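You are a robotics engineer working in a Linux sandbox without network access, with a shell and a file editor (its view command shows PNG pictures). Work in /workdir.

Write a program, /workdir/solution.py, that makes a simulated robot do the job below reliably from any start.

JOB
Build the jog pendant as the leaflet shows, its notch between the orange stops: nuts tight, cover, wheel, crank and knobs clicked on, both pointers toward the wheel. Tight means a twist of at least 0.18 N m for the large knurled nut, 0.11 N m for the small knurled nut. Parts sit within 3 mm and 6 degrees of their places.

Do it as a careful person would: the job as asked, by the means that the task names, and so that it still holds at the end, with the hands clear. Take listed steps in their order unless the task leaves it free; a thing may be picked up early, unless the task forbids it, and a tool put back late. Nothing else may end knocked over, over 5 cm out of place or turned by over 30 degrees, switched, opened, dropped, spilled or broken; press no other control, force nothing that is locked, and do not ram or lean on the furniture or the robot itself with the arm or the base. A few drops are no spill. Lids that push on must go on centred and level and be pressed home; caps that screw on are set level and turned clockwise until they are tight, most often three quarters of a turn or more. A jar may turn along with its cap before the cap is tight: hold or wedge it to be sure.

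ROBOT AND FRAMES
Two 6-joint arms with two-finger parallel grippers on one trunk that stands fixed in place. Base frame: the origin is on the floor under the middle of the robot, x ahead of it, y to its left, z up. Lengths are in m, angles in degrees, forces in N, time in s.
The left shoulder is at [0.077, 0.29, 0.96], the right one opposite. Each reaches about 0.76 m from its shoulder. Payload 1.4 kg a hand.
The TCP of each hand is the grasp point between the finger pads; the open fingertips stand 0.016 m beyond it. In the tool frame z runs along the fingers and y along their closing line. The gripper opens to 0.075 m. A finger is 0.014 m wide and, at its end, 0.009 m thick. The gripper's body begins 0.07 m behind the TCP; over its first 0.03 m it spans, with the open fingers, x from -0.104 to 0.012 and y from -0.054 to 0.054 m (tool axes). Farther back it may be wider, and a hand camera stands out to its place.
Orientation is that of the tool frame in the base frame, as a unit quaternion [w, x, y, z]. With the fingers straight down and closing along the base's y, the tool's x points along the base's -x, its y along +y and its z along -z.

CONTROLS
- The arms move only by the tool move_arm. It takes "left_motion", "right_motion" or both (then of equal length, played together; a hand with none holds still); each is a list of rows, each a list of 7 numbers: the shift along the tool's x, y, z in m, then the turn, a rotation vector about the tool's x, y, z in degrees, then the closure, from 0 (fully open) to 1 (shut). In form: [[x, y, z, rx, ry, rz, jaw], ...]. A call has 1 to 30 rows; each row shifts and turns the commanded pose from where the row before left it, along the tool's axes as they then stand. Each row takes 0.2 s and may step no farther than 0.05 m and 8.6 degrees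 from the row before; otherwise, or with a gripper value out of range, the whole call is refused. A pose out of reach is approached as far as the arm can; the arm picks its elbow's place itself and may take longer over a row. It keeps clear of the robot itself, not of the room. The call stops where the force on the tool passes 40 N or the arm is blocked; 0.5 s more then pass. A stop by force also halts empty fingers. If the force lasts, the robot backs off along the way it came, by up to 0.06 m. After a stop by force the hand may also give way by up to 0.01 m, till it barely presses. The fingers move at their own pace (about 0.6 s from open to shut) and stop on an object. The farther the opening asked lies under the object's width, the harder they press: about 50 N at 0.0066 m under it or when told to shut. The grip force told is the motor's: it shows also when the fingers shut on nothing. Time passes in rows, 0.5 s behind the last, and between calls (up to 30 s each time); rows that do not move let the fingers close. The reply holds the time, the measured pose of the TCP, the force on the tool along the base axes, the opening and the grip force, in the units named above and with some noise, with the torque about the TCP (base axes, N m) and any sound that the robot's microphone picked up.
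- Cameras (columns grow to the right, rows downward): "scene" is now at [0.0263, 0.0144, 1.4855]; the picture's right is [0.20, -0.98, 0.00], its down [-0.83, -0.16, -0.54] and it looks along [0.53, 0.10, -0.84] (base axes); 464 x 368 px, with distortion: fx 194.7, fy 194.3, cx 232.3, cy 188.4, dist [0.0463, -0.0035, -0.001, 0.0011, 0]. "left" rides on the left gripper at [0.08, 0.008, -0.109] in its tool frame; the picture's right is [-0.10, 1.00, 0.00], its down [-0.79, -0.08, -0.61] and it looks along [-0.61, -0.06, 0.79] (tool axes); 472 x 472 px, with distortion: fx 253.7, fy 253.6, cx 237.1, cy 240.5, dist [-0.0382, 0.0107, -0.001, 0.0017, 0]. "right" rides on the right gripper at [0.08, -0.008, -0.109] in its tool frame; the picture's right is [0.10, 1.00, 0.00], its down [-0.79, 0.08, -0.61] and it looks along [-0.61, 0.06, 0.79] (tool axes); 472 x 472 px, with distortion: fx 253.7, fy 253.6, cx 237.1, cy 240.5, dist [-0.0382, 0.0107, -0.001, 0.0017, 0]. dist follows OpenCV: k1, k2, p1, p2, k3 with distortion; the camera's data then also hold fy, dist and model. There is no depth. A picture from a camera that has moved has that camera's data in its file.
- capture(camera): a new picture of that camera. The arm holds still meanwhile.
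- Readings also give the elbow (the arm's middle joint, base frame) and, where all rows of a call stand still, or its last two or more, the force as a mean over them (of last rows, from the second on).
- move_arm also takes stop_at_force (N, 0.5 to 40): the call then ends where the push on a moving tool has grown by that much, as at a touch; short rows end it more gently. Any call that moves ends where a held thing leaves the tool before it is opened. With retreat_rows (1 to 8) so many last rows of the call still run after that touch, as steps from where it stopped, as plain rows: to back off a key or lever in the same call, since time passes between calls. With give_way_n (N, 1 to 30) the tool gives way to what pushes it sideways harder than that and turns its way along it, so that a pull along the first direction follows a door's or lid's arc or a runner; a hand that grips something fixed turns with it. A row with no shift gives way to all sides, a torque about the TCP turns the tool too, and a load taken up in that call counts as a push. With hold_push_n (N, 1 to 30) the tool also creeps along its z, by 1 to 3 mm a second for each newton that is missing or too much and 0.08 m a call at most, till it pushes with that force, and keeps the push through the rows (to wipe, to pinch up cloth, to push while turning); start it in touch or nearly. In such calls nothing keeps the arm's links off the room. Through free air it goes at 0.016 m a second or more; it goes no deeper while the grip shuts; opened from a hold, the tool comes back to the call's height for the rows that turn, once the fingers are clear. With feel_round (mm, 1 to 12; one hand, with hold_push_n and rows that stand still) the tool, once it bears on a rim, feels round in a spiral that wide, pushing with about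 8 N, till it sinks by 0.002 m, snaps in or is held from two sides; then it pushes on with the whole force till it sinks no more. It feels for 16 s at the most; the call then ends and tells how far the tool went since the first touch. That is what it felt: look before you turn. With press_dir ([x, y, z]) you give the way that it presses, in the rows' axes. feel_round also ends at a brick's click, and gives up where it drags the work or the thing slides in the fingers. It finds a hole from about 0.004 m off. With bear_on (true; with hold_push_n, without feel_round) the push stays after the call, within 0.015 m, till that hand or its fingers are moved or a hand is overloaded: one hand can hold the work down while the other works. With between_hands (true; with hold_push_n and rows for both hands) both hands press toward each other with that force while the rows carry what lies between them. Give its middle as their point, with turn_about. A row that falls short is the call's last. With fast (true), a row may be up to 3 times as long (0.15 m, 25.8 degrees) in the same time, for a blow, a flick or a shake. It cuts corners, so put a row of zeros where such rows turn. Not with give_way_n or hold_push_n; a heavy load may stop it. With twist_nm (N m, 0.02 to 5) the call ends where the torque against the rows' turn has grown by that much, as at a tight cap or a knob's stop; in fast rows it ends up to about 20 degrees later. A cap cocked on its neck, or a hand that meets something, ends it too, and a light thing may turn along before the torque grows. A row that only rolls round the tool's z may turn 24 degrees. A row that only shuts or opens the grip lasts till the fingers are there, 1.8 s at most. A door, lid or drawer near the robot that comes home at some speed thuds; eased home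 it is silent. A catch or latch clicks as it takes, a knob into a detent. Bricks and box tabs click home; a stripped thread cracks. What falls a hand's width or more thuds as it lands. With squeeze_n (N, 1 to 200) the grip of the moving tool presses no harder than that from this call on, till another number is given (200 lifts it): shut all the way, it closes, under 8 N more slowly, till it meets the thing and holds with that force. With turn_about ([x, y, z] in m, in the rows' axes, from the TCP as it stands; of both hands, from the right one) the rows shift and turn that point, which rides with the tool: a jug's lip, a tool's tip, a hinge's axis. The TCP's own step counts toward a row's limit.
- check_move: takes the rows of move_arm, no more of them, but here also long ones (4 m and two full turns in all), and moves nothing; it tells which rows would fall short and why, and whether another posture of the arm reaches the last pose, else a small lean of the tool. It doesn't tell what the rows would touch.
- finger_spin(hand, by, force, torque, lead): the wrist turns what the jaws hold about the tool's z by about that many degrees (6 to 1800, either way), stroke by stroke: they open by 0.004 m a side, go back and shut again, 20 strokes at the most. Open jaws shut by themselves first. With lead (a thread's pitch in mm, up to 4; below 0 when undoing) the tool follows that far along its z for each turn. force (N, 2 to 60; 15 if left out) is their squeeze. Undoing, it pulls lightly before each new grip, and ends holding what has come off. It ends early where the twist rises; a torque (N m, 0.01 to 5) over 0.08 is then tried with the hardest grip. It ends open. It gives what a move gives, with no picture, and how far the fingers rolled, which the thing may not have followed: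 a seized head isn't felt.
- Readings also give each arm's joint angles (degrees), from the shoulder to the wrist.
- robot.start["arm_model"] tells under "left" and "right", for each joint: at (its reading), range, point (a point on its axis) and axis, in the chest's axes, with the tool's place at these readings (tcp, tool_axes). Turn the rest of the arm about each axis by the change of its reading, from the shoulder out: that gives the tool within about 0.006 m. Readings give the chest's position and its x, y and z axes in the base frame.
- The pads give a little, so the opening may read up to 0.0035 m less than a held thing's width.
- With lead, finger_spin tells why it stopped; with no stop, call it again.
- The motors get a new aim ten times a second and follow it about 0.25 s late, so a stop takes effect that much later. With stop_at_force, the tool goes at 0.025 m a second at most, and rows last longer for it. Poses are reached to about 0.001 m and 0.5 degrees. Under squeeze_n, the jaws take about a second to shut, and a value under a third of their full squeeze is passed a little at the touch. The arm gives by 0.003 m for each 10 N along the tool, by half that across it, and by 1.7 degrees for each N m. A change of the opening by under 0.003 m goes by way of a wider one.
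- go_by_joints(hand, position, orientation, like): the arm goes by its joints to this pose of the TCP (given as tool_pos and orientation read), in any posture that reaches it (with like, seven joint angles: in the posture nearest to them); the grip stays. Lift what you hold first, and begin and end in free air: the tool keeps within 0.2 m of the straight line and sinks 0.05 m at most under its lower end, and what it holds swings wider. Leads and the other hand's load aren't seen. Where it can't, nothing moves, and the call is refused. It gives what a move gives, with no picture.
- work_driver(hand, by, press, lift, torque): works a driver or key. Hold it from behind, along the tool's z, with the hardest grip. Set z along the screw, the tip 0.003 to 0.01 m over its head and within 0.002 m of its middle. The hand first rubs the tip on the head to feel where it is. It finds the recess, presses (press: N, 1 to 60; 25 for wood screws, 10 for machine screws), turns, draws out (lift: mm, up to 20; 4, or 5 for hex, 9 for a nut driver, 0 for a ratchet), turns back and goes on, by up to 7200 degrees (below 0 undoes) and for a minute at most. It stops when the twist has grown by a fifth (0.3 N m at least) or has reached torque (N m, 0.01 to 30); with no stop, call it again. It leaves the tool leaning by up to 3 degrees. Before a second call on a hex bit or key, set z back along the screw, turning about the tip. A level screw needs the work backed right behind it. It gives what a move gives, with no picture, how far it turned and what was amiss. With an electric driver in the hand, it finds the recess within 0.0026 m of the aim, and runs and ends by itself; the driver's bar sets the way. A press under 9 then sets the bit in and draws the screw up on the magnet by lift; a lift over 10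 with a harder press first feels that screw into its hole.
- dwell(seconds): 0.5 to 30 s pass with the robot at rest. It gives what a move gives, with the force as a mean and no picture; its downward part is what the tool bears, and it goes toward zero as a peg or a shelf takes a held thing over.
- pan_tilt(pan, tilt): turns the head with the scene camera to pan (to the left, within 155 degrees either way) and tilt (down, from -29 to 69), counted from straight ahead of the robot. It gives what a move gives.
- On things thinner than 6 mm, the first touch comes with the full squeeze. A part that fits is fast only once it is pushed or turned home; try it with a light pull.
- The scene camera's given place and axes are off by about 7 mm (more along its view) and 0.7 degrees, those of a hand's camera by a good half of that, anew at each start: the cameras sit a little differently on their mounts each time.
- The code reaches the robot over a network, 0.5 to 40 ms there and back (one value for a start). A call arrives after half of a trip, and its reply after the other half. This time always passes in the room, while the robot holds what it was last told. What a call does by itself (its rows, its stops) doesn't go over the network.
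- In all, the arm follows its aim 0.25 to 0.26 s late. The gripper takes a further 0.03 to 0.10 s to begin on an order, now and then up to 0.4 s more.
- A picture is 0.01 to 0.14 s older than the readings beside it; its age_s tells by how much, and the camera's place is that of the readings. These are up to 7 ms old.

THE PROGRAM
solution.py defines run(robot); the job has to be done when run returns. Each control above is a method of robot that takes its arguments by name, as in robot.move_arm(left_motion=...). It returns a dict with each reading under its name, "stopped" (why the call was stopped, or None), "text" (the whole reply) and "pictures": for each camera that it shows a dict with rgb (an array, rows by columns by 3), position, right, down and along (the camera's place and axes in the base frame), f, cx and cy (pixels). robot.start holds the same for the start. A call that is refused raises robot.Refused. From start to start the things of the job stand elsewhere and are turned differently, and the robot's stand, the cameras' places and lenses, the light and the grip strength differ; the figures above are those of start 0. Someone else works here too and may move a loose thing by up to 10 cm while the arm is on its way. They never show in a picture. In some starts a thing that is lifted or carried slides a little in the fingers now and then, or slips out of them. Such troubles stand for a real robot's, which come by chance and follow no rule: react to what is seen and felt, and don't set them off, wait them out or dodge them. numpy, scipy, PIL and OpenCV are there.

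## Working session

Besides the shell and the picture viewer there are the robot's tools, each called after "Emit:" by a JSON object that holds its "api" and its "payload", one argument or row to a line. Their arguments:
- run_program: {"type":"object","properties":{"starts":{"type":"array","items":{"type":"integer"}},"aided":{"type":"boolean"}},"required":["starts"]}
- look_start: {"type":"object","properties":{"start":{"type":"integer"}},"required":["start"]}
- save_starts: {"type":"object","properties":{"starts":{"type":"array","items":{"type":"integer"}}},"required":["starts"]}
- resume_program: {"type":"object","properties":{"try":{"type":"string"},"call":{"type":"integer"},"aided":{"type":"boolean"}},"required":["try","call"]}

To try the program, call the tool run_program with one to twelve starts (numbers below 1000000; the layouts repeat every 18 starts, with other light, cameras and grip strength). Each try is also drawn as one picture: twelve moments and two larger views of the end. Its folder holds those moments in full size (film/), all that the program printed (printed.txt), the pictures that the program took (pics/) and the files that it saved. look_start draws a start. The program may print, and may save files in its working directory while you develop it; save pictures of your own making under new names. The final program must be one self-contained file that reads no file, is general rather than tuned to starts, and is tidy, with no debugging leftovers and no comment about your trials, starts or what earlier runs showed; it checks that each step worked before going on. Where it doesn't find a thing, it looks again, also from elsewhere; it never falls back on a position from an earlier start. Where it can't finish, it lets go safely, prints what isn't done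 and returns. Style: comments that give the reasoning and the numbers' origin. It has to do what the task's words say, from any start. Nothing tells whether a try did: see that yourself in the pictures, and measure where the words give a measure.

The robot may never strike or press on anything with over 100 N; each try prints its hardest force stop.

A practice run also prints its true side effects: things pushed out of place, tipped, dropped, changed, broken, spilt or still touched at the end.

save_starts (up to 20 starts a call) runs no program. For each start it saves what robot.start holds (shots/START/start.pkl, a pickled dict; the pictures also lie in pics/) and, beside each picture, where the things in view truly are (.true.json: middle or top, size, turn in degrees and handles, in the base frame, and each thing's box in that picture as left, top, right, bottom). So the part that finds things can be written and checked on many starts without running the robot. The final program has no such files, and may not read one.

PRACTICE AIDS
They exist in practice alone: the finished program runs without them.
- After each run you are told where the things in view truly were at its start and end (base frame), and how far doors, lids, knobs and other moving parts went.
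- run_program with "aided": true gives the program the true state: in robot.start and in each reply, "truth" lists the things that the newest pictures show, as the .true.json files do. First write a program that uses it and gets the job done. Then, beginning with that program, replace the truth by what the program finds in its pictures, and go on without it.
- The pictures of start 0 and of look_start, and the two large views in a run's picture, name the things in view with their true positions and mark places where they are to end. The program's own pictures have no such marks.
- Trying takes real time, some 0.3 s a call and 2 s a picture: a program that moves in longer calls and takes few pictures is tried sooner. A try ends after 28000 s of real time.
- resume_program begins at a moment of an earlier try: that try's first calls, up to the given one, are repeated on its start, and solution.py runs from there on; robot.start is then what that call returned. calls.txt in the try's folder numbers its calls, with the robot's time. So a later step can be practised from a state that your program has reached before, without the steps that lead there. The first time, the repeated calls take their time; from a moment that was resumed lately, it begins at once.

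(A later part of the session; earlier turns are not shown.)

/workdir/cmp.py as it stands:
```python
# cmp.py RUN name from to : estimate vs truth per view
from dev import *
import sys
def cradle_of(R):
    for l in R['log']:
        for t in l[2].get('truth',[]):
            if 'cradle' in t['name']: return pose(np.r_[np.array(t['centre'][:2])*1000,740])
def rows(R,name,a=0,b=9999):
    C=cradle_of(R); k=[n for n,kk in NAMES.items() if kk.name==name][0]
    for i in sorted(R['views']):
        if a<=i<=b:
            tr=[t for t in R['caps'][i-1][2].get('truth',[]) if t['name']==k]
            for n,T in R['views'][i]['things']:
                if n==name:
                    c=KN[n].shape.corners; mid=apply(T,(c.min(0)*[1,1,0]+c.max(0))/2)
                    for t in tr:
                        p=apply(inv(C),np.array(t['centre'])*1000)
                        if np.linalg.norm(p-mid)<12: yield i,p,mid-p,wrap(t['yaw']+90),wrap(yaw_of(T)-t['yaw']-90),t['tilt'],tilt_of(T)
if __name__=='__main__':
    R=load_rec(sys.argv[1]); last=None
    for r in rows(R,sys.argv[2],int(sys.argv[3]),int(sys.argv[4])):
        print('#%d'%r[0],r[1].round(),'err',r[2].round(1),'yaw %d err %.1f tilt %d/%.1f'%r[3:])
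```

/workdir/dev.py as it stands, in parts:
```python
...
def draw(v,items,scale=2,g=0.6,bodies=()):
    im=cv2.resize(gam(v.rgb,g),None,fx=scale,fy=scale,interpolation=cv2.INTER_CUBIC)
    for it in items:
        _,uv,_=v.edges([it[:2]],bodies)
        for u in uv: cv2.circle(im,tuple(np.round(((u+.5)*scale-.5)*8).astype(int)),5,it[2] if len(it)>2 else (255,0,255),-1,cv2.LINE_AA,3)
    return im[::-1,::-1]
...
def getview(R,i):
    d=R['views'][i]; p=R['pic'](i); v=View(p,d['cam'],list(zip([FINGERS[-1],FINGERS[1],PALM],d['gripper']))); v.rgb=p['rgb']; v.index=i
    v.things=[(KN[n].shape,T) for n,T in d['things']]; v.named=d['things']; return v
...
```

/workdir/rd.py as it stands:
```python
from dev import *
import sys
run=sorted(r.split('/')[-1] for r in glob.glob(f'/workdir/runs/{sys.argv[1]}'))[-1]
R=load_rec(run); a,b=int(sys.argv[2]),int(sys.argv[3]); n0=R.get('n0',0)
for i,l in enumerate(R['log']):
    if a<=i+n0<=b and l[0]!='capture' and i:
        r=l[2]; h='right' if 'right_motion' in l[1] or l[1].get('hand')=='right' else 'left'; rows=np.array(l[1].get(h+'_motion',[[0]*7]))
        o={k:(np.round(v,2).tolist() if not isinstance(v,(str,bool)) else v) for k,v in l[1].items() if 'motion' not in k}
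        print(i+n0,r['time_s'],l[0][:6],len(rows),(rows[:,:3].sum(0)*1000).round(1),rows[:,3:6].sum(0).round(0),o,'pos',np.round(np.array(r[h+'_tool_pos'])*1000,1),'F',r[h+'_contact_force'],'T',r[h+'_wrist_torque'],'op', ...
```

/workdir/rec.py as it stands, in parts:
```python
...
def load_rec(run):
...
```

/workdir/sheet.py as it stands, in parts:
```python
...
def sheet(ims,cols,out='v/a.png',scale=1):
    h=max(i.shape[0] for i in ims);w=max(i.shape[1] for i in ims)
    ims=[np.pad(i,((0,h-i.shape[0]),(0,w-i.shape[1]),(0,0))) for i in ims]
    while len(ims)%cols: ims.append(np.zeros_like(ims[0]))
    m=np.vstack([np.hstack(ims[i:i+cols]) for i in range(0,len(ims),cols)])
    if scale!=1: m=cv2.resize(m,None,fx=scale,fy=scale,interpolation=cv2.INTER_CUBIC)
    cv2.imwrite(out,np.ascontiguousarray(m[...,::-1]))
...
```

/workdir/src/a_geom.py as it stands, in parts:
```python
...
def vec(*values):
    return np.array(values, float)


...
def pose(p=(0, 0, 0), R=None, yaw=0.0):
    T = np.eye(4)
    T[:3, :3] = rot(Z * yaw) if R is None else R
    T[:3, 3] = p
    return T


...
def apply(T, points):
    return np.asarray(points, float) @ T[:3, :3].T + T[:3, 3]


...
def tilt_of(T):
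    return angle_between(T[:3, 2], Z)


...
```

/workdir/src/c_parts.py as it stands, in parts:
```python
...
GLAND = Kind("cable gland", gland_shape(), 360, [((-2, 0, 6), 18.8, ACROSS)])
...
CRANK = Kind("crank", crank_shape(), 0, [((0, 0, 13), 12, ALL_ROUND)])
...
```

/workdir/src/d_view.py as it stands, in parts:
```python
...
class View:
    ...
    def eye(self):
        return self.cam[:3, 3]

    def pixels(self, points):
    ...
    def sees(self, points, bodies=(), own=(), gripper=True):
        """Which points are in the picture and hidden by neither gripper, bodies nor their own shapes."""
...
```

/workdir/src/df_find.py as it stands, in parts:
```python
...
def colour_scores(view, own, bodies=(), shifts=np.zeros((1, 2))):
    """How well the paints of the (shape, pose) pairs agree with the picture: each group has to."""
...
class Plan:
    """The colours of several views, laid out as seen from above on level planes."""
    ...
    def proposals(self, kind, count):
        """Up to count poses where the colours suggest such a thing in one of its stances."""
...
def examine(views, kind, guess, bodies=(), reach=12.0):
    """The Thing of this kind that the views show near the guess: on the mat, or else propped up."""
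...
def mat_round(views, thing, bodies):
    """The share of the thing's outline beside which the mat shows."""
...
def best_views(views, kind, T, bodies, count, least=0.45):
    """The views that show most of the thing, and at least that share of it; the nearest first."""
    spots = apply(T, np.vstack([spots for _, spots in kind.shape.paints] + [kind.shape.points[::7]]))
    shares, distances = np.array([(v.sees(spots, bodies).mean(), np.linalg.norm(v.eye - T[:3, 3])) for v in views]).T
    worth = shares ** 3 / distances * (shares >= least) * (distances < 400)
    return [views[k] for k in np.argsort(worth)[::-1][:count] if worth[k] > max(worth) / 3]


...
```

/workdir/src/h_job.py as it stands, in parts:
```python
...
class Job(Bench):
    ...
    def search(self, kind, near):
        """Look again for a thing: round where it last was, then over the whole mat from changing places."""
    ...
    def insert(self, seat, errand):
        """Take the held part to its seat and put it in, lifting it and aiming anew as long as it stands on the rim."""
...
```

```bash
cd /workdir && cat src/b_shape.py; cat > q3.py <<'E'
from cmp import *
R=load_rec('027_start0')
ids=[i for i in sorted(R['views']) if i<=31]; print(ids)
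vs=[getview(R,i) for i in ids if i<=29]
plan=Plan(vs,(-220,-500),(350,500)); C=cradle_of(R)
for T in plan.proposals(CRANK,4):
    views=best_views(vs,CRANK,T,[],2); t=examine(views,CRANK,T,[]) if views else None
    print(T[:3,3],tilt_of(T),[v.index for v in views],t and (t.quality,t.middle,tilt_of(t.T)))
T=pose((137,-205,0)); views=best_views(vs,CRANK,T,[],3); t=examine(views[:2],CRANK,T,[]); print([v.index for v in views],t.quality,t.middle)
print([(v.index,np.linalg.norm(v.eye-T[:3,3]).round(),v.sees(apply(T,CRANK.shape.paints[0][1])).mean().round(1)) for v in vs])
E
python3 q3.py; awk '$1<=68' runs/027_start0/log.txt | grep -c "look  #"; awk '$1<=68' runs/027_start0/log.txt | tail -12 | cut -c1-120
```

```text
# ---------------------------------------------------------------------------
# Shapes: the edges a camera can see of a thing, and the solids that hide them.
# ---------------------------------------------------------------------------

class Shape:
    STEP = 2.0   # spacing of the points along an edge, 3 to 4 px at the fingertips

    def __init__(self):
        self.points, self.tangents = np.zeros((0, 3)), np.zeros((0, 3))
        self.rounds = []                 # cones, whose outline depends on the view
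        self.planes, self.firsts = np.zeros((0, 4)), []
        self.hulls, self.corners = [], np.zeros((0, 3))
        self.paints = []
        self.round = False               # whether it looks the same at any turn about z

    def _add(self, points, tangents):
        self.points = np.vstack([self.points, points])
        self.tangents = np.vstack([self.tangents, tangents])

    def line(self, a, b):
        a, b = vec(*a), vec(*b)
        n = max(1, int(np.linalg.norm(b - a) / self.STEP - 0.37))
        along = np.linspace(0, 1, n + 2)[1:-1, None]
        self._add(a + along * (b - a), np.tile(unit(b - a), (n, 1)))

    def loop(self, corners):
        for a, b in zip(corners, list(corners[1:]) + [corners[0]]):
            self.line(a, b)

    def rect(self, x0, x1, y0, y1, z):
        self.loop([(x0, y0, z), (x1, y0, z), (x1, y1, z), (x0, y1, z)])

    @staticmethod
    def _around(axis, n):
        u = unit(cross(axis, Y))
        angles = np.linspace(0, 2 * np.pi, n, endpoint=False)[:, None]
        return np.cos(angles) * u + np.sin(angles) * cross(axis, u)

    def circle(self, centre, radius, axis=Z):
        out = self._around(axis, max(12, int(2 * np.pi * radius / self.STEP)))
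        self._add(centre + radius * out, cross(axis, out))

    def solid(self, corners):
        """A convex body that hides what lies behind it."""
        corners = np.asarray(corners, float)
        planes = ConvexHull(corners).equations
        planes = planes[np.unique(planes.round(5), axis=0, return_index=True)[1]]
        self.firsts.append(len(self.planes))
        self.planes = np.vstack([self.planes, planes])
        self.hulls.append(corners)
        self.corners = np.vstack([self.corners, corners])
        self.low, self.high = self.corners.min(axis=0), self.corners.max(axis=0)

    def prism(self, near, far):
        self.solid(list(near) + list(far))
        self.loop(near)
        self.loop(far)
        for a, b in zip(near, far):
            self.line(a, b)

    def box(self, x0, x1, y0, y1, z0, z1, edges=True):
        low, high = ([(x0, y0, z), (x1, y0, z), (x1, y1, z), (x0, y1, z)] for z in (z0, z1))
        if edges:
            self.prism(low, high)
        else:
            self.solid(low + high)

    def cone(self, start, length, r0, r1=None, axis=Z, rims=(True, True)):
        start, r1 = vec(*start), r0 if r1 is None else r1
        ends = ((start, r0), (start + length * axis, r1))
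        self.solid(np.vstack([c + r * self._around(axis, 16) for c, r in ends]))
        self.rounds.append((start, length, r0, r1, axis))
        for (centre, radius), wanted in zip(ends, rims):
            if wanted:
                self.circle(centre, radius, axis)

    def tube(self, start, length, inner, outer):
        start = vec(*start)
        self.rounds.append((start, length, outer, outer, Z))
        for z, radius in itertools.product((0, length), (inner, outer)):
            self.circle(start + Z * z, radius)
        for angle in range(0, 360, 60):     # a little is left out, so that no edge hides itself
            self.solid([start + rot(Z * (angle + a)) @ (r, 0, z) for z in (0, length)
                        for a, r in [(-1, 1.17 * inner), (61, 1.17 * inner)] + [(a, outer) for a in (-1, 20, 40, 61)]])

    def paint(self, colour, xs, ys, zs):
        """A group of spots on the surface (all combinations) that should show this colour."""
        self.paints.append((colour, np.array(list(itertools.product(xs, ys, zs)), float)))

    def paint_round(self, colour, *circles, centre=(0, 0), count=12):
        """A group of spots on level circles, each given as (radius, height)."""
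        self.paints.append((colour, np.vstack([vec(*centre, z) + r * self._around(Z, count) for r, z in circles])))

    def edges_from(self, eye):
        """Edge points and their directions, with the cones' outlines as seen from eye."""
        points, tangents = [self.points], [self.tangents]
        for start, length, r0, r1, axis in self.rounds:
            height = (eye - start) @ axis
            out = eye - start - height * axis
            cos = (r0 + (r1 - r0) * height / length) / (np.linalg.norm(out) + 1e-9)
            if abs(cos) < 0.95:
                n = max(2, int(length / self.STEP * 1.4))
                along = np.linspace(0, 1, n + 2)[1:-1, None]
                out = unit(out)
                beside = np.sqrt(1 - cos ** 2) * cross(axis, out)
                for e in (cos * out + beside, cos * out - beside):
                    a, b = start + r0 * e, start + length * axis + r1 * e
                    points.append(a + along * (b - a))
                    tangents.append(np.tile(unit(b - a), (n, 1)))
        return np.vstack(points), np.vstack(tangents)

    def hides(self, points, eye, grow=-0.08):
        """Which points are hidden from eye (all in this shape's frame) by its solids."""
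        if not self.firsts or not len(points):
            return np.zeros(len(points), bool)
        if (np.minimum(points.min(axis=0), eye) > self.high + 1).any() or \
                (np.maximum(points.max(axis=0), eye) < self.low - 1).any():
            return np.zeros(len(points), bool)
        at_point = points @ self.planes[:, :3].T + self.planes[:, 3] - grow
        slope = self.planes[:, :3] @ eye + self.planes[:, 3] - grow - at_point
        crossing = -at_point / np.where(np.abs(slope) < 1e-9, 1e-9, slope)
        enter = np.maximum.reduceat(np.where(slope <= -1e-9, crossing, 0), self.firsts, axis=1)
        leave = np.minimum.reduceat(np.where(slope > -1e-9, crossing, 1), self.firsts, axis=1)
        return (np.maximum(enter, 0) < np.minimum(leave, 1)).any(axis=1)


    def distance(self, points):
        """Roughly how far the points (in this shape's frame) lie outside its solids; negative inside."""
        heights = points @ self.planes[:, :3].T + self.planes[:, 3]
        return np.maximum.reduceat(heights, self.firsts, axis=1).min(axis=1)
[5, 6, 7, 8, 9, 10, 11, 12, 13, 14, 15, 16, 21, 22, 23, 24, 25, 26, 27, 28, 29, 30, 31]
[ 137.5 -205.     0. ] 0.0 [8, 28] (np.float64(0.5495850182668803), array([ 138., -205.,   13.]), np.float64(0.0386215669577724))
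[ 164.51 -214.97    4.8 ] 86.5 [8, 28] (np.float64(0.38011997202947756), array([ 147.63, -213.89,    7.43]), np.float64(86.50927272377903))
[ 159.19 -190.81    4.8 ] 86.5 [28, 8] (np.float64(0.36446383204529464), array([ 147.47, -211.65,    7.  ]), np.float64(86.52747597432541))
[ 152.47 -229.51    4.8 ] 86.5 [8] (np.float64(0.46159456807205934), array([ 144.84, -211.78,    5.91]), np.float64(86.48877773327749))
[8, 28] 0.548137555408246 [ 137.98 -204.98   13.02]
[(5, np.float64(483.0), np.float64(1.0)), (6, np.float64(418.0), np.float64(0.3)), (7, np.float64(412.0), np.float64(1.0)), (8, np.float64(369.0), np.float64(1.0)), (9, np.float64(339.0), np.float64(0.0)), (10, np.float64(373.0), np.float64(0.0)), (11, np.float64(423.0), np.float64(1.0)), (12, np.float64(474.0), np.float64(0.0)), (13, np.float64(553.0), np.float64(0.0)), (14, np.float64(517.0), np.float64(0.0)), (15, np.float64(598.0), np.float64(0.0)), (16, np.float64(633.0), np.float64(0.0)), (21, np.float64(369.0), np.float64(0.3)), (22, np.float64(354.0), np.float64(0.0)), (23, np.float64(246.0), np.float64(0.0)), (24, np.float64(400.0), np.float64(1.0)), (25, np.float64(404.0), np.float64(1.0)), (26, np.float64(280.0), np.float64(0.0)), (27, np.float64(217.0), np.float64(0.0)), (28, np.float64(325.0), np.float64(0.8)), (29, np.float64(337.0), np.float64(0.0))]
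24
  57   76s look  #27
  59   78s look right off=[0.7 -0.5 0.9 0.2 -0.2 -0.2] q=0.61 n=759
  59   78s look  #28
  61   81s look right off=[-0.6 2.4 1.8 0.2 -0.5 -0.2] q=0.57 n=618
  61   81s look  #29
  63   84s look right off=[-0.2 2.3 2.4 -0.0 -0.2 -0.0] q=0.62 n=359
  63   84s look  #30
  65   87s look  #31
  67   90s look right off=[1.6 1.1 2.7 -0.2 -0.6 -0.3] q=0.62 n=375
  67   90s look  #32
  67   90s found block 0.66  ring 0.65 shell 0.65 e nut 0.64 cover 0.64 board 0.62 knob 0.60 witch 0.60 l nut 0.60 knob 
```

```bash
cd /workdir && sed -i 's/i<=31/i<=32/; s/i<=29/i<=32/' q3.py && python3 q3.py | cut -c1-400 | head -6; python3 - <<'E'
import sys; sys.path.insert(0,'/workdir')
from cmp import *
R=load_rec('027_start0'); ims=[]
for i in (8,28,30,31):
    v=getview(R,i); c=v.pixels(vec(137,-205,13)); print(i,c,np.linalg.norm(v.eye-(137,-205,13)))
    im=draw(v,[(CRANK.shape,pose((137,-205,0)))],scale=1.5); ims.append(np.ascontiguousarray(im))
sheet(ims[2:],2)
E
```

```text
[5, 6, 7, 8, 9, 10, 11, 12, 13, 14, 15, 16, 21, 22, 23, 24, 25, 26, 27, 28, 29, 30, 31, 32]
[ 156.69 -188.31    4.8 ] 86.5 [30, 31] (np.float64(0.47142178440233373), array([ 145.85, -198.3 ,    6.42]), np.float64(80.63263887669783))
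[ 125.49 -207.47    4.8 ] 86.5 [30, 31] (np.float64(0.43968352553105006), array([ 146.75, -197.63,    5.53]), np.float64(86.50085371229385))
[ 156.69 -219.19    4.8 ] 86.5 [30, 31] (np.float64(0.43998309415125497), array([ 146.96, -197.78,    5.4 ]), np.float64(86.50749798355848))
[ 137.53 -177.99    4.8 ] 86.5 [30, 31] (np.float64(0.4431197758108603), array([ 146.77, -197.65,    5.51]), np.float64(86.49965386934412))
[30, 31, 8] 0.493409225764593 [ 137.68 -204.01   12.52]
8 [ 39.9  225.17] 360.31779340342086
28 [ 12.66 129.64] 316.2289066990383
30 [229.48 124.6 ] 240.07086779389266
31 [337.46 173.43] 274.6178715234766
```

View /workdir/v/a.png

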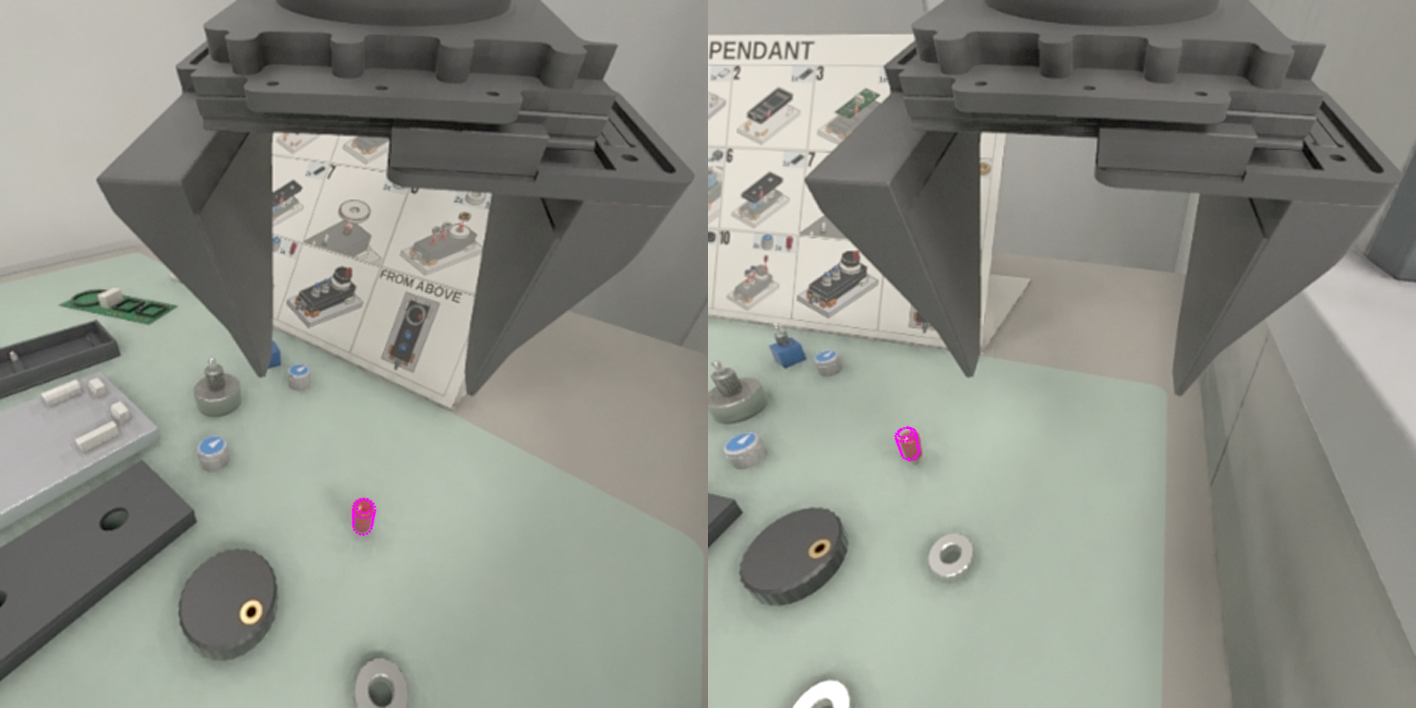

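```bash
cd /workdir && W=150 ./lg 027_start4 336 375 XX | head -30; echo; ./ev 027_start6 | cut -c1-150 | head -50; grep -h "hold " runs/027_start*/log.txt | awk '{print int($4*20)/20}' | sort -n | uniq -c
```

```text
336 432s seated encoder 0.61 [0.5 -0.1 0.3 -0.6 -0.1 0.0] [46.7 0.4 23.5] [True, True] #144
336 432s DONE encoder 0 
338 437s found rest 0.47 | missing cable gland
338 437s found | missing cable gland
363 473s gone knob [136.6 -42.0 7.3]
363 473s gone knob [147.6 -90.1 8.0]
363 473s found gland 0.63 | missing knob knob
363 473s direct None
363 473s TROUBLE no arm can take the cable gland to its place
370 493s found gland 0.60 | missing knob knob
370 493s direct None
370 493s TROUBLE no arm can take the cable gland to its place
374 498s found gland 0.62 | missing knob knob
374 498s direct None
374 498s TROUBLE no arm can take the cable gland to its place

69 found cover 0.73 block 0.67 ring 0.65 l nut 0.62 wheel 0.62 l nut 0.62 shell 0.61 g peg 0.59 crank 0.58 knob 0.58 wit
76 relay back shell left 1.85 [140.0 130.0 0] 90.00
115 errand shell left 0.87 yaw 89.96 lean 0 open 71.70
136 stopped in row 6 (left hand): the held thing left the tool
136 TROUBLE the left arm was stopped: stopped in row 6 (left hand): the held thing left the tool
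140 found shell 0.59 | missing cable gland large nut
144 errand shell left 1.51 yaw 90.75 lean 0 open 71.70
176 seated back shell 0.59 [-0.3 0.1 0 1.0 0.1 -0.1] [-0.3 0.1 14.3]  #75
178 relay circuit board left 7.61 [110.0 145.0 0] -15.00
215 errand board left 0.50 yaw -14.71 lean 10 open 37.80
258 seated circuit board 0.61 [-0.5 -0.4 -0.4 -0.3 -0.1 0] [5.8 -0.4 21.2]  #107
262 errand near switch left 0.10 yaw 65.60 lean 0 open 33.80
312 seated rotary switch 0.56 [-0.6 0.1 2.0 0.2 0.3 -0.1] [-44.9 -0.3 25.2]  #130
312 TROUBLE the near switch does not sit in its place
318 errand near switch left 1.18 yaw -90.42 lean 0 open 33.80
435 seated rotary switch 0.54 [-0.3 0.6 2.2 0.1 -0.5 2.1] [-43.7 0.1 25.4]  #184
435 TROUBLE the near switch does not sit in its place
441 errand near switch left 0.90 yaw -89.23 lean 0 open 33.80
642 TROUBLE the near switch does not go into its place
658 errand near switch left 0.27 yaw 0.17 lean 0 open 33.80
699 seated rotary switch 0.49 [-0.3 0.4 0.6 0.6 0.8 -1.8] [-44.5 0.6 23.7]  #298
703 errand far switch left 0.52 yaw -3.51 lean 10 open 33.80
771 seated rotary switch 0.48 [-0.8 0.3 0.5 0.3 1.6 0.1] [-10.5 0.3 23.6]  #329
775 errand encoder left 0.07 yaw 15 lean 0 open 49
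824 seated encoder 0.58 [0.5 0.3 1.4 -0.8 0.1 0] [46.9 0.1 24.5]  #352
848 found | missing cable gland large nut
874 found | missing cable gland large nut
900 found gland 0.45 | missing large nut
904 TROUBLE no arm can take the cable gland to its place
908 TROUBLE no arm can take the cable gland to its place
912 TROUBLE no arm can take the cable gland to its place
915 TROUBLE no arm can take the cable gland to its place
918 TROUBLE no arm can take the cable gland to its place
922 found gland 0.54 | missing large nut
922 TROUBLE no arm can take the cable gland to its place
926 found gland 0.54 | missing large nut
926 TROUBLE no arm can take the cable gland to its place
      1 0.2
      2 0.25
      1 0.3
      2 0.35
     21 0.4
    214 0.45
    128 0.5
    145 0.55
    157 0.6
     72 0.65
     20 0.7
```

```bash
cd /workdir && W=170 ./lg 027_start7 1316 1369 "descend\|offset"; W=170 ./lg 027_start7 511 532 "XX"; P="stroke|seated" W=150 ./ev 027_start7 645 750
```

```text
1316 1947s seated knob 0.49 [-1.1 -0.1 0 -1.3 3.3 -0.2] [-10.5 0 54.4] [True, True] #469
1316 1947s DONE far knob 4 cover [0 0 39] 0 0 wheel [46 0 67] 0 0 d nut [-10 0 49] -11 0 d nut [-44 0 49] -115 0 knob [-44 0 61] 6 0 knob [-10 0 61] 1 0
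1320 1959s >> move_arm stopped in row 5 (right hand): the arm was blocked; the commanded pose is now the measured one
1320 1959s TROUBLE the right arm was stopped: stopped in row 5 (right hand): the arm was blocked; the commanded pose is now the measured one
1327 1967s inspect crank 0.59 [1.9 -1.0 2.1 0 -0.1 -0.0] tilt 0.15 [210.0 -217.0 13.3] #471
1327 1967s direct 0.64
1327 1967s errand crank right 0.64 yaw 14.99 lean 20.00 open 26
1330 1972s hover 0.55 [208.1 -216.0 -0.9] #472
1332 1974s hover 0.50 [207.8 -215.3 -1.1] #473
1334 1976s hover 0.56 [208.3 -215.8 -0.6] #474
1336 1978s hover 0.53 [208.4 -214.9 -0.4] #475
1338 1980s hover 0.55 [208.1 -215.5 -0.3] #476
1340 1982s hover 0.52 [208.0 -215.4 -1.2] #477
1342 1983s hover 0.49 [208.1 -215.1 -1.2] #478
1343 1983s hover 0.49 [208.2 -215.1 -1.2] #479
1343 1983s down [-0.1 0.3 -1.1 0.2 0.4 0.2] tips 12.84 0.80
1344 1984s grip 10.20 12
1345 1984s hold 0.41 0.00 [-0.6 0.1 -0.3 0.3 0.1 -0.1] open 10.20 #480
1347 1986s hold 0.40 0.00 [0.3 0.1 -0.5 -0.2 0 0.1] open 10.20 #481
1352 1997s hold 0.40 0.41 [1.3 -0.4 -0.8 0.2 2.8 -0.1] open 10.20 #482
1354 1999s hold 0.39 0.41 [1.2 -0.3 -0.8 0.2 2.3 -0.1] open 10.20 #483
1356 2001s hold 0.38 0.39 [1.4 -0.3 -0.7 0.2 2.9 -0.1] open 10.20 #484
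1358 2006s >> move_arm heard: snap
1359 2006s hold 0.30 0.28 [1.5 -0.4 -0.6 0.2 3.3 -0.1] open 10.20 #485
1359 2006s standing crank [-0.6 -0.8 0.3 0 0.3 -0.1] 3.40
1368 2019s seated crank 0.50 [-0.4 -0.6 1.0 -0.8 0 -0.0] [45.8 -15.4 66.9] [True, True] #487
1368 2019s DONE crank 5 cover [0 0 39] 0 0 wheel [46 0 67] 0 0 andle [46 -15 79] 166 0 d nut [-10 0 49] -11 0 d nut [-44 0 49] -115 0 knob [-44 0 61] 6 0 knob [-10 0 61] 
511 690s inspect scale ring 0.70 [0.9 1.0 -3.9 0.1 -0.1 0.0] tilt 5.97 [42.8 -203.0 12.1] #211
511 690s direct 2.43
511 690s errand ring right 2.43 yaw 14.15 lean 20.00 open 68.80
514 698s hover 0.56 [45.0 -202.0 10.8] #212
514 698s descend 21.51 [3.5 0.3 2.4 0.2 -2.7 -0.8]
516 699s hover 0.55 [44.0 -202.5 11.4] #213
516 699s descend 13.51 [-2.5 0.5 -1.7 -0.1 0.3 0.3]
518 702s hover 0.57 [43.9 -202.3 11.5] #214
518 702s descend 13.51 [-0.2 1.0 -0.5 -0.4 0.7 0.3]
520 704s hover 0.56 [44.2 -202.3 11.5] #215
520 704s descend 13.51 [0 0 1.3 -0.3 0.2 0.1]
522 706s hover 0.55 [44.1 -202.1 11.3] #216
524 707s hover 0.52 [43.5 -202.7 11.8] #217
526 709s hover 0.54 [43.6 -202.6 11.8] #218
528 711s hover 0.53 [44.0 -202.4 11.4] #219
528 711s down [-0.7 -0.4 -1.9 0.2 -0.2 0.1] tips 12.64 -1.40
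529 713s grip 0.10 54.80
530 714s TROUBLE the fingers did not get the scale ring properly
645 seated small nut 0.60 [0.2 0.5 0.4 4.7 -3.1 0] [-43.4 0.2 48.8]  #267
658 stroke 15 80 twist 0.09 [-1.6 0.7 1.2] 22.10 None d nut [-44 0 52] 157 0
663 stroke 15 80 twist 0.12 [2.3 -0.8 1.6] 22 None d nut [-44 0 52] 87 0
668 stroke 15 80 twist 0.10 [0.4 -0.1 1.4] 21.80 None d nut [-44 0 52] 13 0
673 stroke 15 80 twist 0.08 [-0.8 1.5 -0.2] 21.90 None d nut [-44 0 51] -58 0
678 stroke 15 80 twist 0.07 [-1.5 0.6 -1.5] 21.80 None d nut [-44 0 51] -130 0
683 stroke 15 80 twist 0.09 [-1.6 -0.9 1.0] 21.80 None d nut [-44 0 51] 158 0
688 stroke 15 80 twist 0.11 [2.5 -3.3 0.9] 21.80 None d nut [-44 0 51] 85 0
693 stroke 15 80 twist 0.10 [1.3 -0.8 0.2] 22 None d nut [-44 0 51] 13 0
698 stroke 15 80 twist 0.08 [4.4 -4.3 -0.2] 21.80 None d nut [-44 0 50] -58 0
703 stroke 15 80 twist 0.09 [1.4 -0.2 1.6] 21.80 None d nut [-44 0 50] -130 0
708 stroke 15 80 twist 0.07 [-4.5 4.0 0.2] 22.10 None d nut [-44 0 50] 158 0
713 stroke 15 80 twist 0.10 [2.7 -3.5 0.6] 21.90 None d nut [-44 0 50] 86 0
718 stroke 15 80 twist 0.05 [-2.0 0.8 0.5] 22.10 None d nut [-44 0 50] 13 0
723 stroke 24.90 60 twist 0.03 [-0.2 -0.4 2.6] 21.70 None d nut [-44 0 49] -47 0
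728 stroke 24.90 60 twist 0.14 [0.8 0 2.3] 22.90 None d nut [-44 0 49] -106 0
733 stroke 24.90 16.47 twist 0.01 [0 -0.8 -0.4] 21.90 stopped in row 10 (left hand): the torque grew by the amount d nut [-44 0 49] -113 0
743 stroke 24.90 21.01 twist -0.01 [-0.4 0.5 0.8] 22.10 stopped in row 12 (left hand): the torque grew by the amount d nut [-44 0 49] -115 0
749 seated small nut 0.63 [0.5 0 -0.2 -2.2 -3.3 0] [-43.1 0 45.3]  #291
```

```bash
cd /workdir && python3 cmp.py 027_start6 "rotary switch" 120 300 | grep "\[-4[0-9]\. " | awk 'NR%4==0' | cut -c1-90 | head -40; W=150 ./lg 027_start6 118 141 "XX"; python3 rd.py 027_start7 1316 1321 | cut -c1-220
```

```text
#123 [-47.  -1.  51.] err [ 1.   0.2 -0.3] yaw -1 err 0.6 tilt 1/0.2
#127 [-45.  -1.  43.] err [0.8 0.5 0.1] yaw -1 err 0.6 tilt 1/1.2
#131 [-45.  -1.  43.] err [0.2 0.6 2.1] yaw -1 err 0.8 tilt 0/0.4
#135 [-45.  -1.  43.] err [0.5 2.5 3.5] yaw -1 err -0.3 tilt 0/0.9
#139 [-45.  -1.  43.] err [0.8 3.3 3.1] yaw -1 err -0.8 tilt 0/0.9
#143 [-44.   0.  48.] err [-0.4  0.4  2.2] yaw 91 err -0.9 tilt 3/0.2
#147 [-44.   0.  52.] err [-1.   0.7  2.6] yaw 91 err -0.8 tilt 2/0.7
#151 [-43.   0.  47.] err [-0.4 -0.2  2.5] yaw 91 err -1.2 tilt 3/0.4
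#155 [-43.  -1.  50.] err [-0.4  0.6  2.6] yaw 91 err -1.2 tilt 3/0.2
#159 [-44.   0.  50.] err [-0.5  0.1  2.1] yaw 91 err -1.3 tilt 3/0.2
#163 [-42.  -1.  47.] err [-0.3  0.2  2.5] yaw 91 err -1.1 tilt 3/0.9
#167 [-44.  -1.  51.] err [-0.5  0.5  2.1] yaw 91 err -1.2 tilt 3/0.3
#171 [-44.  -1.  51.] err [-0.8  0.5  1.8] yaw 91 err -1.5 tilt 3/0.3
#175 [-40.  -1.  47.] err [-0.5  0.1  2.7] yaw 91 err -1.3 tilt 3/1.3
#179 [-45.   0.  50.] err [-1.   0.5  1.9] yaw 91 err -1.1 tilt 3/0.3
#183 [-44.   0.  43.] err [-0.7 -0.1  3.2] yaw 91 err -1.3 tilt 0/0.6
#187 [-44.   0.  43.] err [0.6 1.6 3.2] yaw 91 err -0.3 tilt 0/0.9
#191 [-44.   0.  43.] err [0.6 2.6 4.7] yaw 91 err -0.6 tilt 0/1.3
#195 [-44.   0.  43.] err [0.6 2.  3.3] yaw 91 err -1.1 tilt 0/0.8
#199 [-41.   0.  52.] err [-2.7  0.3  3.6] yaw -180 err 0.1 tilt 2/0.2
#203 [-40.   0.  48.] err [-2.7  0.2  3. ] yaw -180 err -0.0 tilt 2/0.5
#207 [-42.   1.  48.] err [-2.1 -0.   3.2] yaw -179 err -1.1 tilt 2/0.2
#211 [-41.  -1.  48.] err [-2.3  0.3  3. ] yaw -180 err -0.2 tilt 1/1.1
#217 [-41.   0.  48.] err [-2.9  0.3  3.1] yaw -179 err -1.1 tilt 3/0.1
#221 [-42.  -1.  51.] err [-2.2  0.7  3.2] yaw -180 err -0.3 tilt 2/0.4
#227 [-40.  -1.  48.] err [-2.4  0.3  2.9] yaw -180 err -0.2 tilt 3/0.3
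#231 [-43.   0.  48.] err [-1.9 -0.1  2.9] yaw -179 err -0.8 tilt 3/0.1
#240 [-43.   1.  48.] err [-2.3  0.4  3.3] yaw -179 err -0.7 tilt 3/0.3
#244 [-43.  -2.  47.] err [-2.1  0.9  3.8] yaw -179 err -1.0 tilt 3/0.5
#249 [-41.   0.  48.] err [-2.2  0.5  3.1] yaw -179 err -1.1 tilt 3/0.3
#253 [-42.   1.  49.] err [-2.3  0.5  3.4] yaw -179 err -1.2 tilt 2/0.5
#257 [-42.  -1.  48.] err [-2.1 -0.1  2.8] yaw -179 err -1.0 tilt 3/0.4
#271 [-46.   1.  48.] err [-1.5 -0.2  3.5] yaw -180 err -0.2 tilt 3/0.9
#275 [-47.   0.  48.] err [-2.4  0.5  3.8] yaw -180 err -0.2 tilt 2/0.3
#279 [-45.   0.  43.] err [-2.5  0.5  3.6] yaw -180 err -0.2 tilt 2/0.9
#293 [-45.   0.  49.] err [0.8 0.4 0.3] yaw 89 err 0.8 tilt 0/0.1
#297 [-44.   1.  43.] err [-0.2 -1.   0.4] yaw 90 err 0.2 tilt 0/1.1
118 195s hover 0.64 [142.9 130.1 -0.7] #50
118 195s descend 25.14 [-3.2 -0.6 -5.7 0.6 0.8 0.3]
120 198s hover 0.62 [142.6 130.1 -1.1] #51
120 198s descend 17.14 [1.8 -1.8 6.1 0.2 0.2 -0.5]
122 200s hover 0.63 [142.9 130.1 -0.7] #52
122 200s descend 17.14 [2.3 -1.2 4.2 0.1 0.1 -0.5]
124 203s hover 0.64 [142.8 130.1 -1.0] #53
124 203s descend 17.14 [0.6 -0.9 2.1 0 -0.1 -0.4]
126 205s hover 0.62 [142.7 130.1 -1.2] #54
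126 205s descend 17.14 [0.8 -0.8 0.6 0 -0.3 -0.2]
128 206s hover 0.64 [142.8 130.0 -1.3] #55
130 208s hover 0.64 [146.7 130.1 -0.1] #56
131 208s hover 0.64 [146.7 130.0 -0.0] #57
131 208s down [-0.4 -0.7 0.4 -0.1 0.1 -0.2] tips 4.50 -0.10
132 210s grip 57.20 57.70
133 210s hold 0.62 0.00 [-1.7 0 -0.1 0.1 0 -0.0] open 57.20 #58
135 212s hold 0.62 0.00 [0 0 0 0.0 0 0.0] open 57.20 #59
136 214s >> move_arm stopped in row 6 (left hand): the held thing left the tool; the commanded pose is now the measured one
136 214s TROUBLE the left arm was stopped: stopped in row 6 (left hand): the held thing left the tool; the commanded pose is now the measured one
140 221s found shell 0.59 | missing cable gland large nut
1317 1951.1 move_a 11 [143.9 229.9 -89.9] [-1. -1.  8.] {} pos [236.9 303.5 944.7] F [4.5, 1.0, 0.9] T [-0.06, -0.07, -0.01] op 0.0256 
1318 1953.5 move_a 9 [ -6.  182.3   4.1] [-3.  2.  0.] {} pos [ 245.8 -157.3  943.4] F [-0.8, -1.2, -0.7] T [-0.01, 0.0, -0.01] op 0.0286 
1319 1956.7 move_a 13 [-318.8   56.8  156.2] [  4. -21.  18.] {} pos [ 599.7 -123.9  867.4] F [-11.4, -3.6, -0.8] T [0.02, -0.05, 0.02] op 0.0286 
1320 1958.7 move_a 5 [ 3.3 -3.   5.3] [1. 1. 0.] {} pos [ 573.1 -132.2  811.9] F [3.4, 1.5, -3.1] T [0.0, 0.06, 0.01] op 0.0286 stopped in row 5 (right hand): the arm was blocked; the commanded pose is now the measured o
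1321 1960.4 move_a 1 [0. 0. 0.] [0. 0. 0.] {'squeeze_n': 200} pos [237.2 303.9 944.3] F [-1.1, -0.5, 0.3] T [-0.01, 0.04, 0.01] op 0.0336 
```

```bash
cd /workdir && cat > q4.py <<'E'
from cmp import *
ims=[]
for run,p,yaw in (('027_start6',(-79,348,0),29),('027_start4',(-94,362,0),174),('027_start9',(-39,290,0),13)):
    R=load_rec(run); vs=[getview(R,i) for i in sorted(R['views']) if i<=33]; T=pose(p,yaw=yaw)@pose((4.2,0,0))
    views=best_views(vs,GLAND,T,[],3); print(run,[(v.index,np.linalg.norm(v.eye-p).round(),v.eye.round()) for v in views])
    if views:
        t=examine(views[:2],GLAND,T,[]); print(t.quality,t.middle,mat_round(views[:2],t,[]),[colour_scores(v,[t.body]) for v in views])
    plan=Plan(vs,(-220,-500),(350,500)); print([ (P[:2,3].round()) for P in plan.proposals(GLAND,4)])
    for v in (views+views)[:2]: ims.append(np.ascontiguousarray(draw(v,[],scale=.9)))
sheet(ims,3)
E
python3 q4.py
```

```text
027_start6 [(16, np.float64(246.0), array([-137.,  317.,  238.])), (13, np.float64(279.0), array([-90., 233., 254.]))]
0.37111177017838165 [-75.26 352.63   6.61] 0.8731652661064426 [array([0.84]), array([1.])]
[array([-78., 352.]), array([-108., -100.]), array([ -55., -212.]), array([-108., -130.])]
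027_start4 [(16, np.float64(251.0), array([-91., 344., 250.]))]
0.521036380683872 [-98.75 359.25   6.7 ] 0.565359477124183 [array([0.67])]
[array([-98., 360.]), array([ -60., -198.]), array([-85., -38.]), array([-148.,  220.])]
027_start9 [(16, np.float64(257.0), array([-138.,  319.,  235.])), (13, np.float64(265.0), array([-90., 235., 254.]))]
0.32929631233828405 [-35.07 294.62   5.37] 0.8182001005530417 [array([0.85]), array([0.93])]
[array([-32., 292.]), array([-138., -312.]), array([-162., -250.]), array([ -58., -215.])]
```

View /workdir/v/a.png

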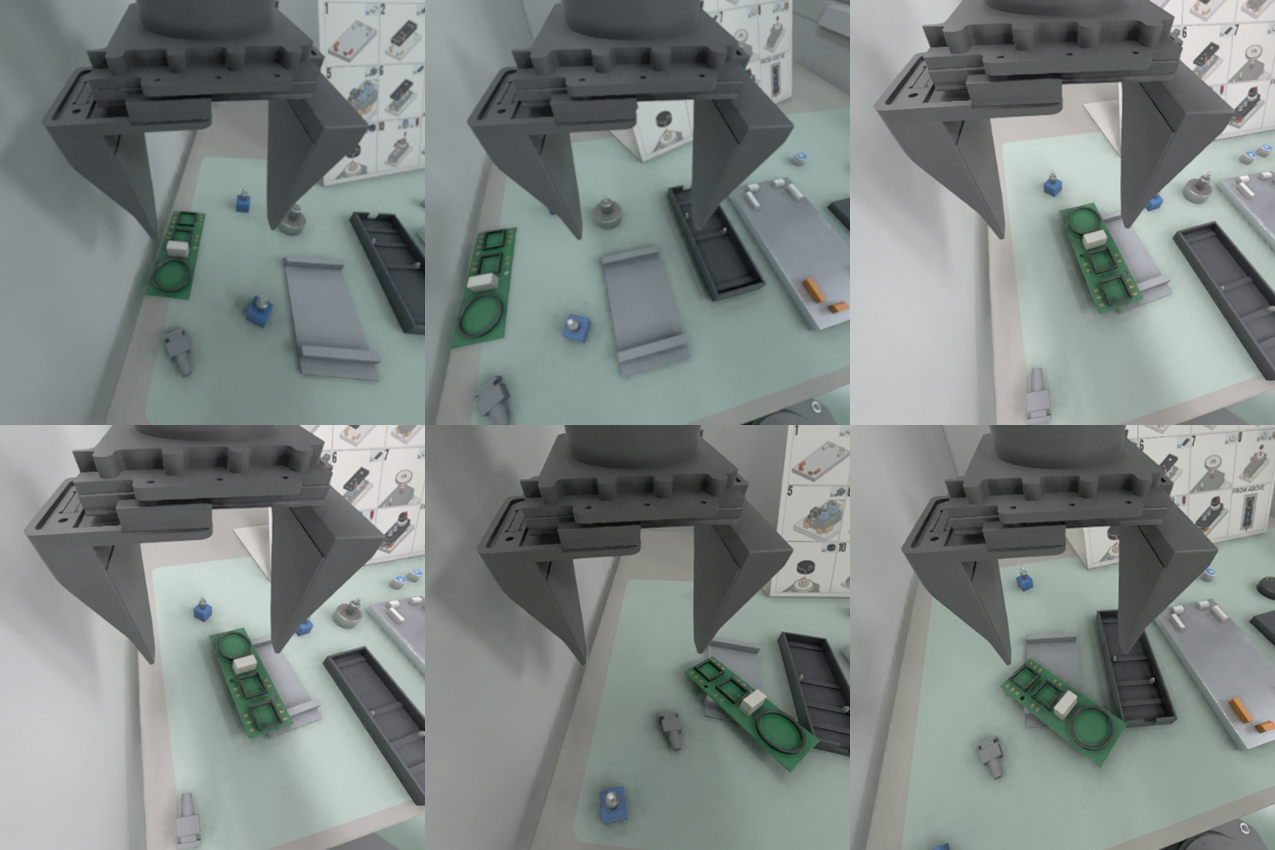

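```bash
cd /workdir && python3 - <<'E'
from cmp import *
R=load_rec('027_start7')
for k in range(1318,1327):
    n,a,r=R['log'][k]
    if n!='capture': print(k,n,r.get('right_joint angles'),r.get('right_tool_pos'),r.get('right_orientation'),r.get('right_elbow'),r.get('right_contact_force'),len(a.get('right_motion',[])))
print(np.array(R['log'][1319][1]['right_motion'])*[1000,1000,1000,1,1,1,1]); print(R['log'][1319][2]['text'][:300]); print(R['log'][1320][2]['text'][:400])
print(R['log'][0][2]['arm_model']['right']['range'])
E
grep -l "blocked" runs/02[3-7]*/log.txt; grep -h "blocked\|out of reach\|leant" runs/02[3-7]*/log.txt | grep ">>" | cut -c1-170
```

```text
1318 move_arm [31.2, -3.5, 0.0, 115.9, 63.2, 88.5, 28.2] [0.2458, -0.1573, 0.9434] [0.026, -0.027, 0.999, 0.031] [0.0636, -0.2965, 1.2245] [-0.8, -1.2, -0.7] 9
1319 move_arm [18.6, 66.1, 0.0, 28.9, 62.6, 99.5, 32.1] [0.5997, -0.1239, 0.8674] [0.21, 0.131, 0.969, 0.009] [0.3094, -0.2165, 1.0647] [-11.4, -3.6, -0.8] 13
1320 move_arm [18.6, 71.4, 0.0, 29.4, 66.0, 99.9, 32.3] [0.5731, -0.1322, 0.8119] [0.139, 0.128, 0.982, -0.028] [0.3164, -0.2163, 1.0446] [3.4, 1.5, -3.1] 5
1321 move_arm [18.6, 71.3, 0.0, 28.4, 65.6, 99.9, 32.3] [0.5801, -0.1303, 0.8186] [0.151, 0.129, 0.98, -0.022] [0.3152, -0.2156, 1.0449] [5.6, 1.4, -2.2] 0
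1322 move_arm [18.5, 70.0, 0.0, 29.0, 66.8, 99.8, 32.3] [0.5755, -0.1323, 0.8282] [0.147, 0.13, 0.98, -0.024] [0.3134, -0.2184, 1.0502] [-10.5, -3.5, -2.8] 1
1323 move_arm [16.7, 59.8, 0.0, 37.2, 53.6, 88.2, -2.5] [0.6133, -0.1301, 0.8917] [0.25, -0.165, 0.953, 0.046] [0.2999, -0.2267, 1.0906] [7.3, 2.8, 2.0] 9
1324 move_arm [16.7, 60.9, 0.0, 40.7, 53.7, 87.8, -2.8] [0.599, -0.1334, 0.8616] [0.209, -0.169, 0.962, 0.043] [0.3022, -0.2294, 1.0895] [7.2, 3.6, 0.4] 5
1326 move_arm [15.9, 62.6, 0.0, 37.3, 56.3, 82.5, -19.6] [0.6025, -0.1382, 0.8616] [0.208, -0.312, 0.925, 0.058] [0.3054, -0.2297, 1.0816] [0.5, 1.0, 0.2] 6
[[-10.44   0.22   3.09   0.09  -0.63   0.49   0.62]
 [-24.27   0.73   7.48   0.22  -1.46   1.16   0.62]
 [-34.36   1.78  11.56   0.34  -2.09   1.68   0.62]
 [-33.85   2.85  12.79   0.37  -2.09   1.71   0.62]
 [-33.26   3.94  13.99   0.4   -2.08   1.74   0.62]
 [-32.59   5.05  15.16   0.43  -2.08   1.76   0.62]
 [-31.85   6.16  16.29   0.46  -2.08   1.79   0.62]
 [-31.03   7.27  17.37   0.49  -2.08   1.81   0.62]
 [-30.13   8.39  18.42   0.52  -2.08   1.83   0.62]
 [-29.16   9.51  19.41   0.54  -2.08   1.85   0.62]
 [-16.87   6.37  12.21   0.34  -1.25   1.12   0.62]
 [ -8.24   3.38   6.27   0.17  -0.62   0.56   0.62]
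 [ -2.71   1.16   2.12   0.06  -0.21   0.19   0.62]]
time_s: 1956.7
left_tool_pos: [0.2371, 0.3037, 0.9446]
left_orientation: [0.023, -0.003, 1.0, -0.017]
left_contact_force: [0.4, -0.2, 0.1]
left_wrist_torque: [0.03, 0.0, -0.04]
left_opening: 0.0256
left_gripper_force: 0.1
left_joint angles: [-2.5, -13.0, 0.0, 123.5, 66.9, 88.0, -2.2]
left_elbow: [0.
time_s: 1958.7
left_tool_pos: [0.2371, 0.3038, 0.9445]
left_orientation: [0.023, -0.003, 1.0, -0.017]
left_contact_force: [-1.5, 0.4, -0.6]
left_wrist_torque: [0.01, -0.04, 0.02]
left_opening: 0.0256
left_gripper_force: 0.0
left_joint angles: [-2.6, -12.9, 0.0, 123.5, 66.9, 88.0, -2.2]
left_elbow: [0.024, 0.298, 1.2176]
right_tool_pos: [0.5731, -0.1322, 0.8119]
right_orientation: [0.139, 0.128, 0.
[[-148.0, 173.0], [-88.0, 118.0], [0.0, 0.0], [2.0, 175.0], [-88.0, 88.0], [2.0, 178.0], [-118.0, 118.0]]
runs/027_start7/log.txt
 864 1135s   >> move_arm left hand out of reach, approached as far as the arm can: row 1 (row 1: the arm can't take that pose from this posture; short by 0.0 m and 4.0 de
 252  361s   >> move_arm left hand out of reach, approached as far as the arm can: row 1 (row 1: the arm would meet the robot's body; short by 0.003 m and 0.0 degrees)
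 447  657s   >> move_arm right hand out of reach, approached as far as the arm can: row 3 (row 3: the arm would meet the robot's body; short by 0.017 m and 6.0 degrees)
 451  660s   >> move_arm right hand out of reach, approached as far as the arm can: row 2 (row 2: the arm would meet the robot's body; short by 0.014 m and 5.0 degrees)
 455  664s   >> move_arm right hand out of reach, approached as far as the arm can: row 2 (row 2: the arm would meet the robot's body; short by 0.011 m and 4.0 degrees)
1320 1959s   >> move_arm stopped in row 5 (right hand): the arm was blocked; the commanded pose is now the measured one
```

```bash
cd /workdir && cat > q5.py <<'E'
import glob,re,numpy as np
np.set_printoptions(precision=2,suppress=True,linewidth=200)
rows=[]
for f in sorted(glob.glob('runs/02[37]*/log.txt')):
    last=None; arm=None; tries=0
    for l in open(f):
        m=re.search(r'errand (.*) (left|right)',l)
        if m: arm=m.group(2); name=m.group(1); tries=0
        m=re.search(r'descend [\d.]+ \[(.*?)\]',l)
        if m: last=np.array(m.group(1).split(),float)
        m=re.search(r'(passing|standing) (.*) \[(.*?)\] (\S+)',l)
        if m and last is not None:
            now=np.array(m.group(3).split(),float); rad=np.array([.88,-.47]) if arm=='left' else np.array([.68,.73]); tan=np.array([-rad[1],rad[0]])
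            d=now[:2]-last[:2]; tries+=1
            rows.append((m.group(1),name,arm,tries,-d@rad,-d@tan,last[2],now[2],float(m.group(4)))); last=None
for key in sorted({r[:3] for r in rows}):
    a=np.array([r[3:] for r in rows if r[:3]==key and r[3]<=3]); 
    print(key,len(a),'outward %.2f sd %.2f  tang %.2f sd %.2f'%(a[:,1].mean(),a[:,1].std(),a[:,2].mean(),a[:,2].std()),'corr z %.2f'%(np.corrcoef(a[:,1],a[:,3])[0,1] if len(a)>3 else 0),'push %.1f'%a[:,5].mean())
E
python3 q5.py
```

```text
('passing', 'cover', 'left') 5 outward -0.24 sd 0.47  tang -0.94 sd 0.87 corr z 0.09 push 0.2
('passing', 'cover', 'right') 1 outward 0.36 sd 0.00  tang 0.20 sd 0.00 corr z 0.00 push -0.2
('passing', 'ring', 'left') 4 outward 0.34 sd 0.95  tang 0.15 sd 0.21 corr z -0.07 push 0.0
('passing', 'ring', 'right') 1 outward -0.17 sd 0.00  tang 1.21 sd 0.00 corr z 0.00 push 1.3
('standing', 'board', 'left') 11 outward 0.66 sd 0.87  tang -0.15 sd 0.50 corr z 0.06 push 4.5
('standing', 'cover', 'left') 5 outward -0.22 sd 0.75  tang -0.14 sd 0.32 corr z -0.81 push 3.5
('standing', 'cover', 'right') 1 outward 0.41 sd 0.00  tang 1.61 sd 0.00 corr z 0.00 push 4.7
('standing', 'crank', 'right') 1 outward 0.29 sd 0.00  tang 0.27 sd 0.00 corr z 0.00 push 3.4
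('standing', 'encoder', 'left') 8 outward 1.46 sd 0.70  tang -0.07 sd 0.55 corr z 0.66 push 2.8
('standing', 'far knob', 'left') 1 outward 0.02 sd 0.00  tang -0.67 sd 0.00 corr z 0.00 push 6.1
('standing', 'far nut', 'left') 1 outward 0.54 sd 0.00  tang 1.53 sd 0.00 corr z 0.00 push 4.0
('standing', 'far nut', 'right') 2 outward 1.20 sd 1.06  tang 0.91 sd 0.99 corr z 0.00 push 2.9
('standing', 'far switch', 'left') 15 outward 0.49 sd 0.65  tang -0.06 sd 0.46 corr z -0.19 push 4.4
('standing', 'gland', 'left') 18 outward 0.98 sd 1.04  tang -0.08 sd 0.28 corr z -0.33 push 12.8
('standing', 'large nut', 'left') 7 outward 1.39 sd 2.19  tang 0.66 sd 0.79 corr z -0.70 push 4.0
('standing', 'near knob', 'left') 2 outward 0.35 sd 0.06  tang -0.44 sd 0.31 corr z 0.00 push 3.0
('standing', 'near nut', 'left') 6 outward 0.41 sd 0.55  tang -0.03 sd 0.34 corr z 0.16 push 5.3
('standing', 'near nut', 'right') 6 outward 0.32 sd 0.79  tang -0.18 sd 0.74 corr z -0.64 push 2.3
('standing', 'near switch', 'left') 21 outward 0.61 sd 0.72  tang 0.02 sd 0.14 corr z -0.07 push 6.9
('standing', 'ring', 'left') 4 outward 1.65 sd 1.85  tang -0.02 sd 0.18 corr z 0.78 push 3.9
('standing', 'ring', 'right') 1 outward 0.76 sd 0.00  tang -0.38 sd 0.00 corr z 0.00 push 2.8
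('standing', 'shell', 'left') 9 outward -0.40 sd 0.35  tang 0.38 sd 0.33 corr z -0.07 push 3.3
('standing', 'wheel', 'left') 2 outward -0.73 sd 0.29  tang 0.63 sd 0.64 corr z 0.00 push 3.0
```

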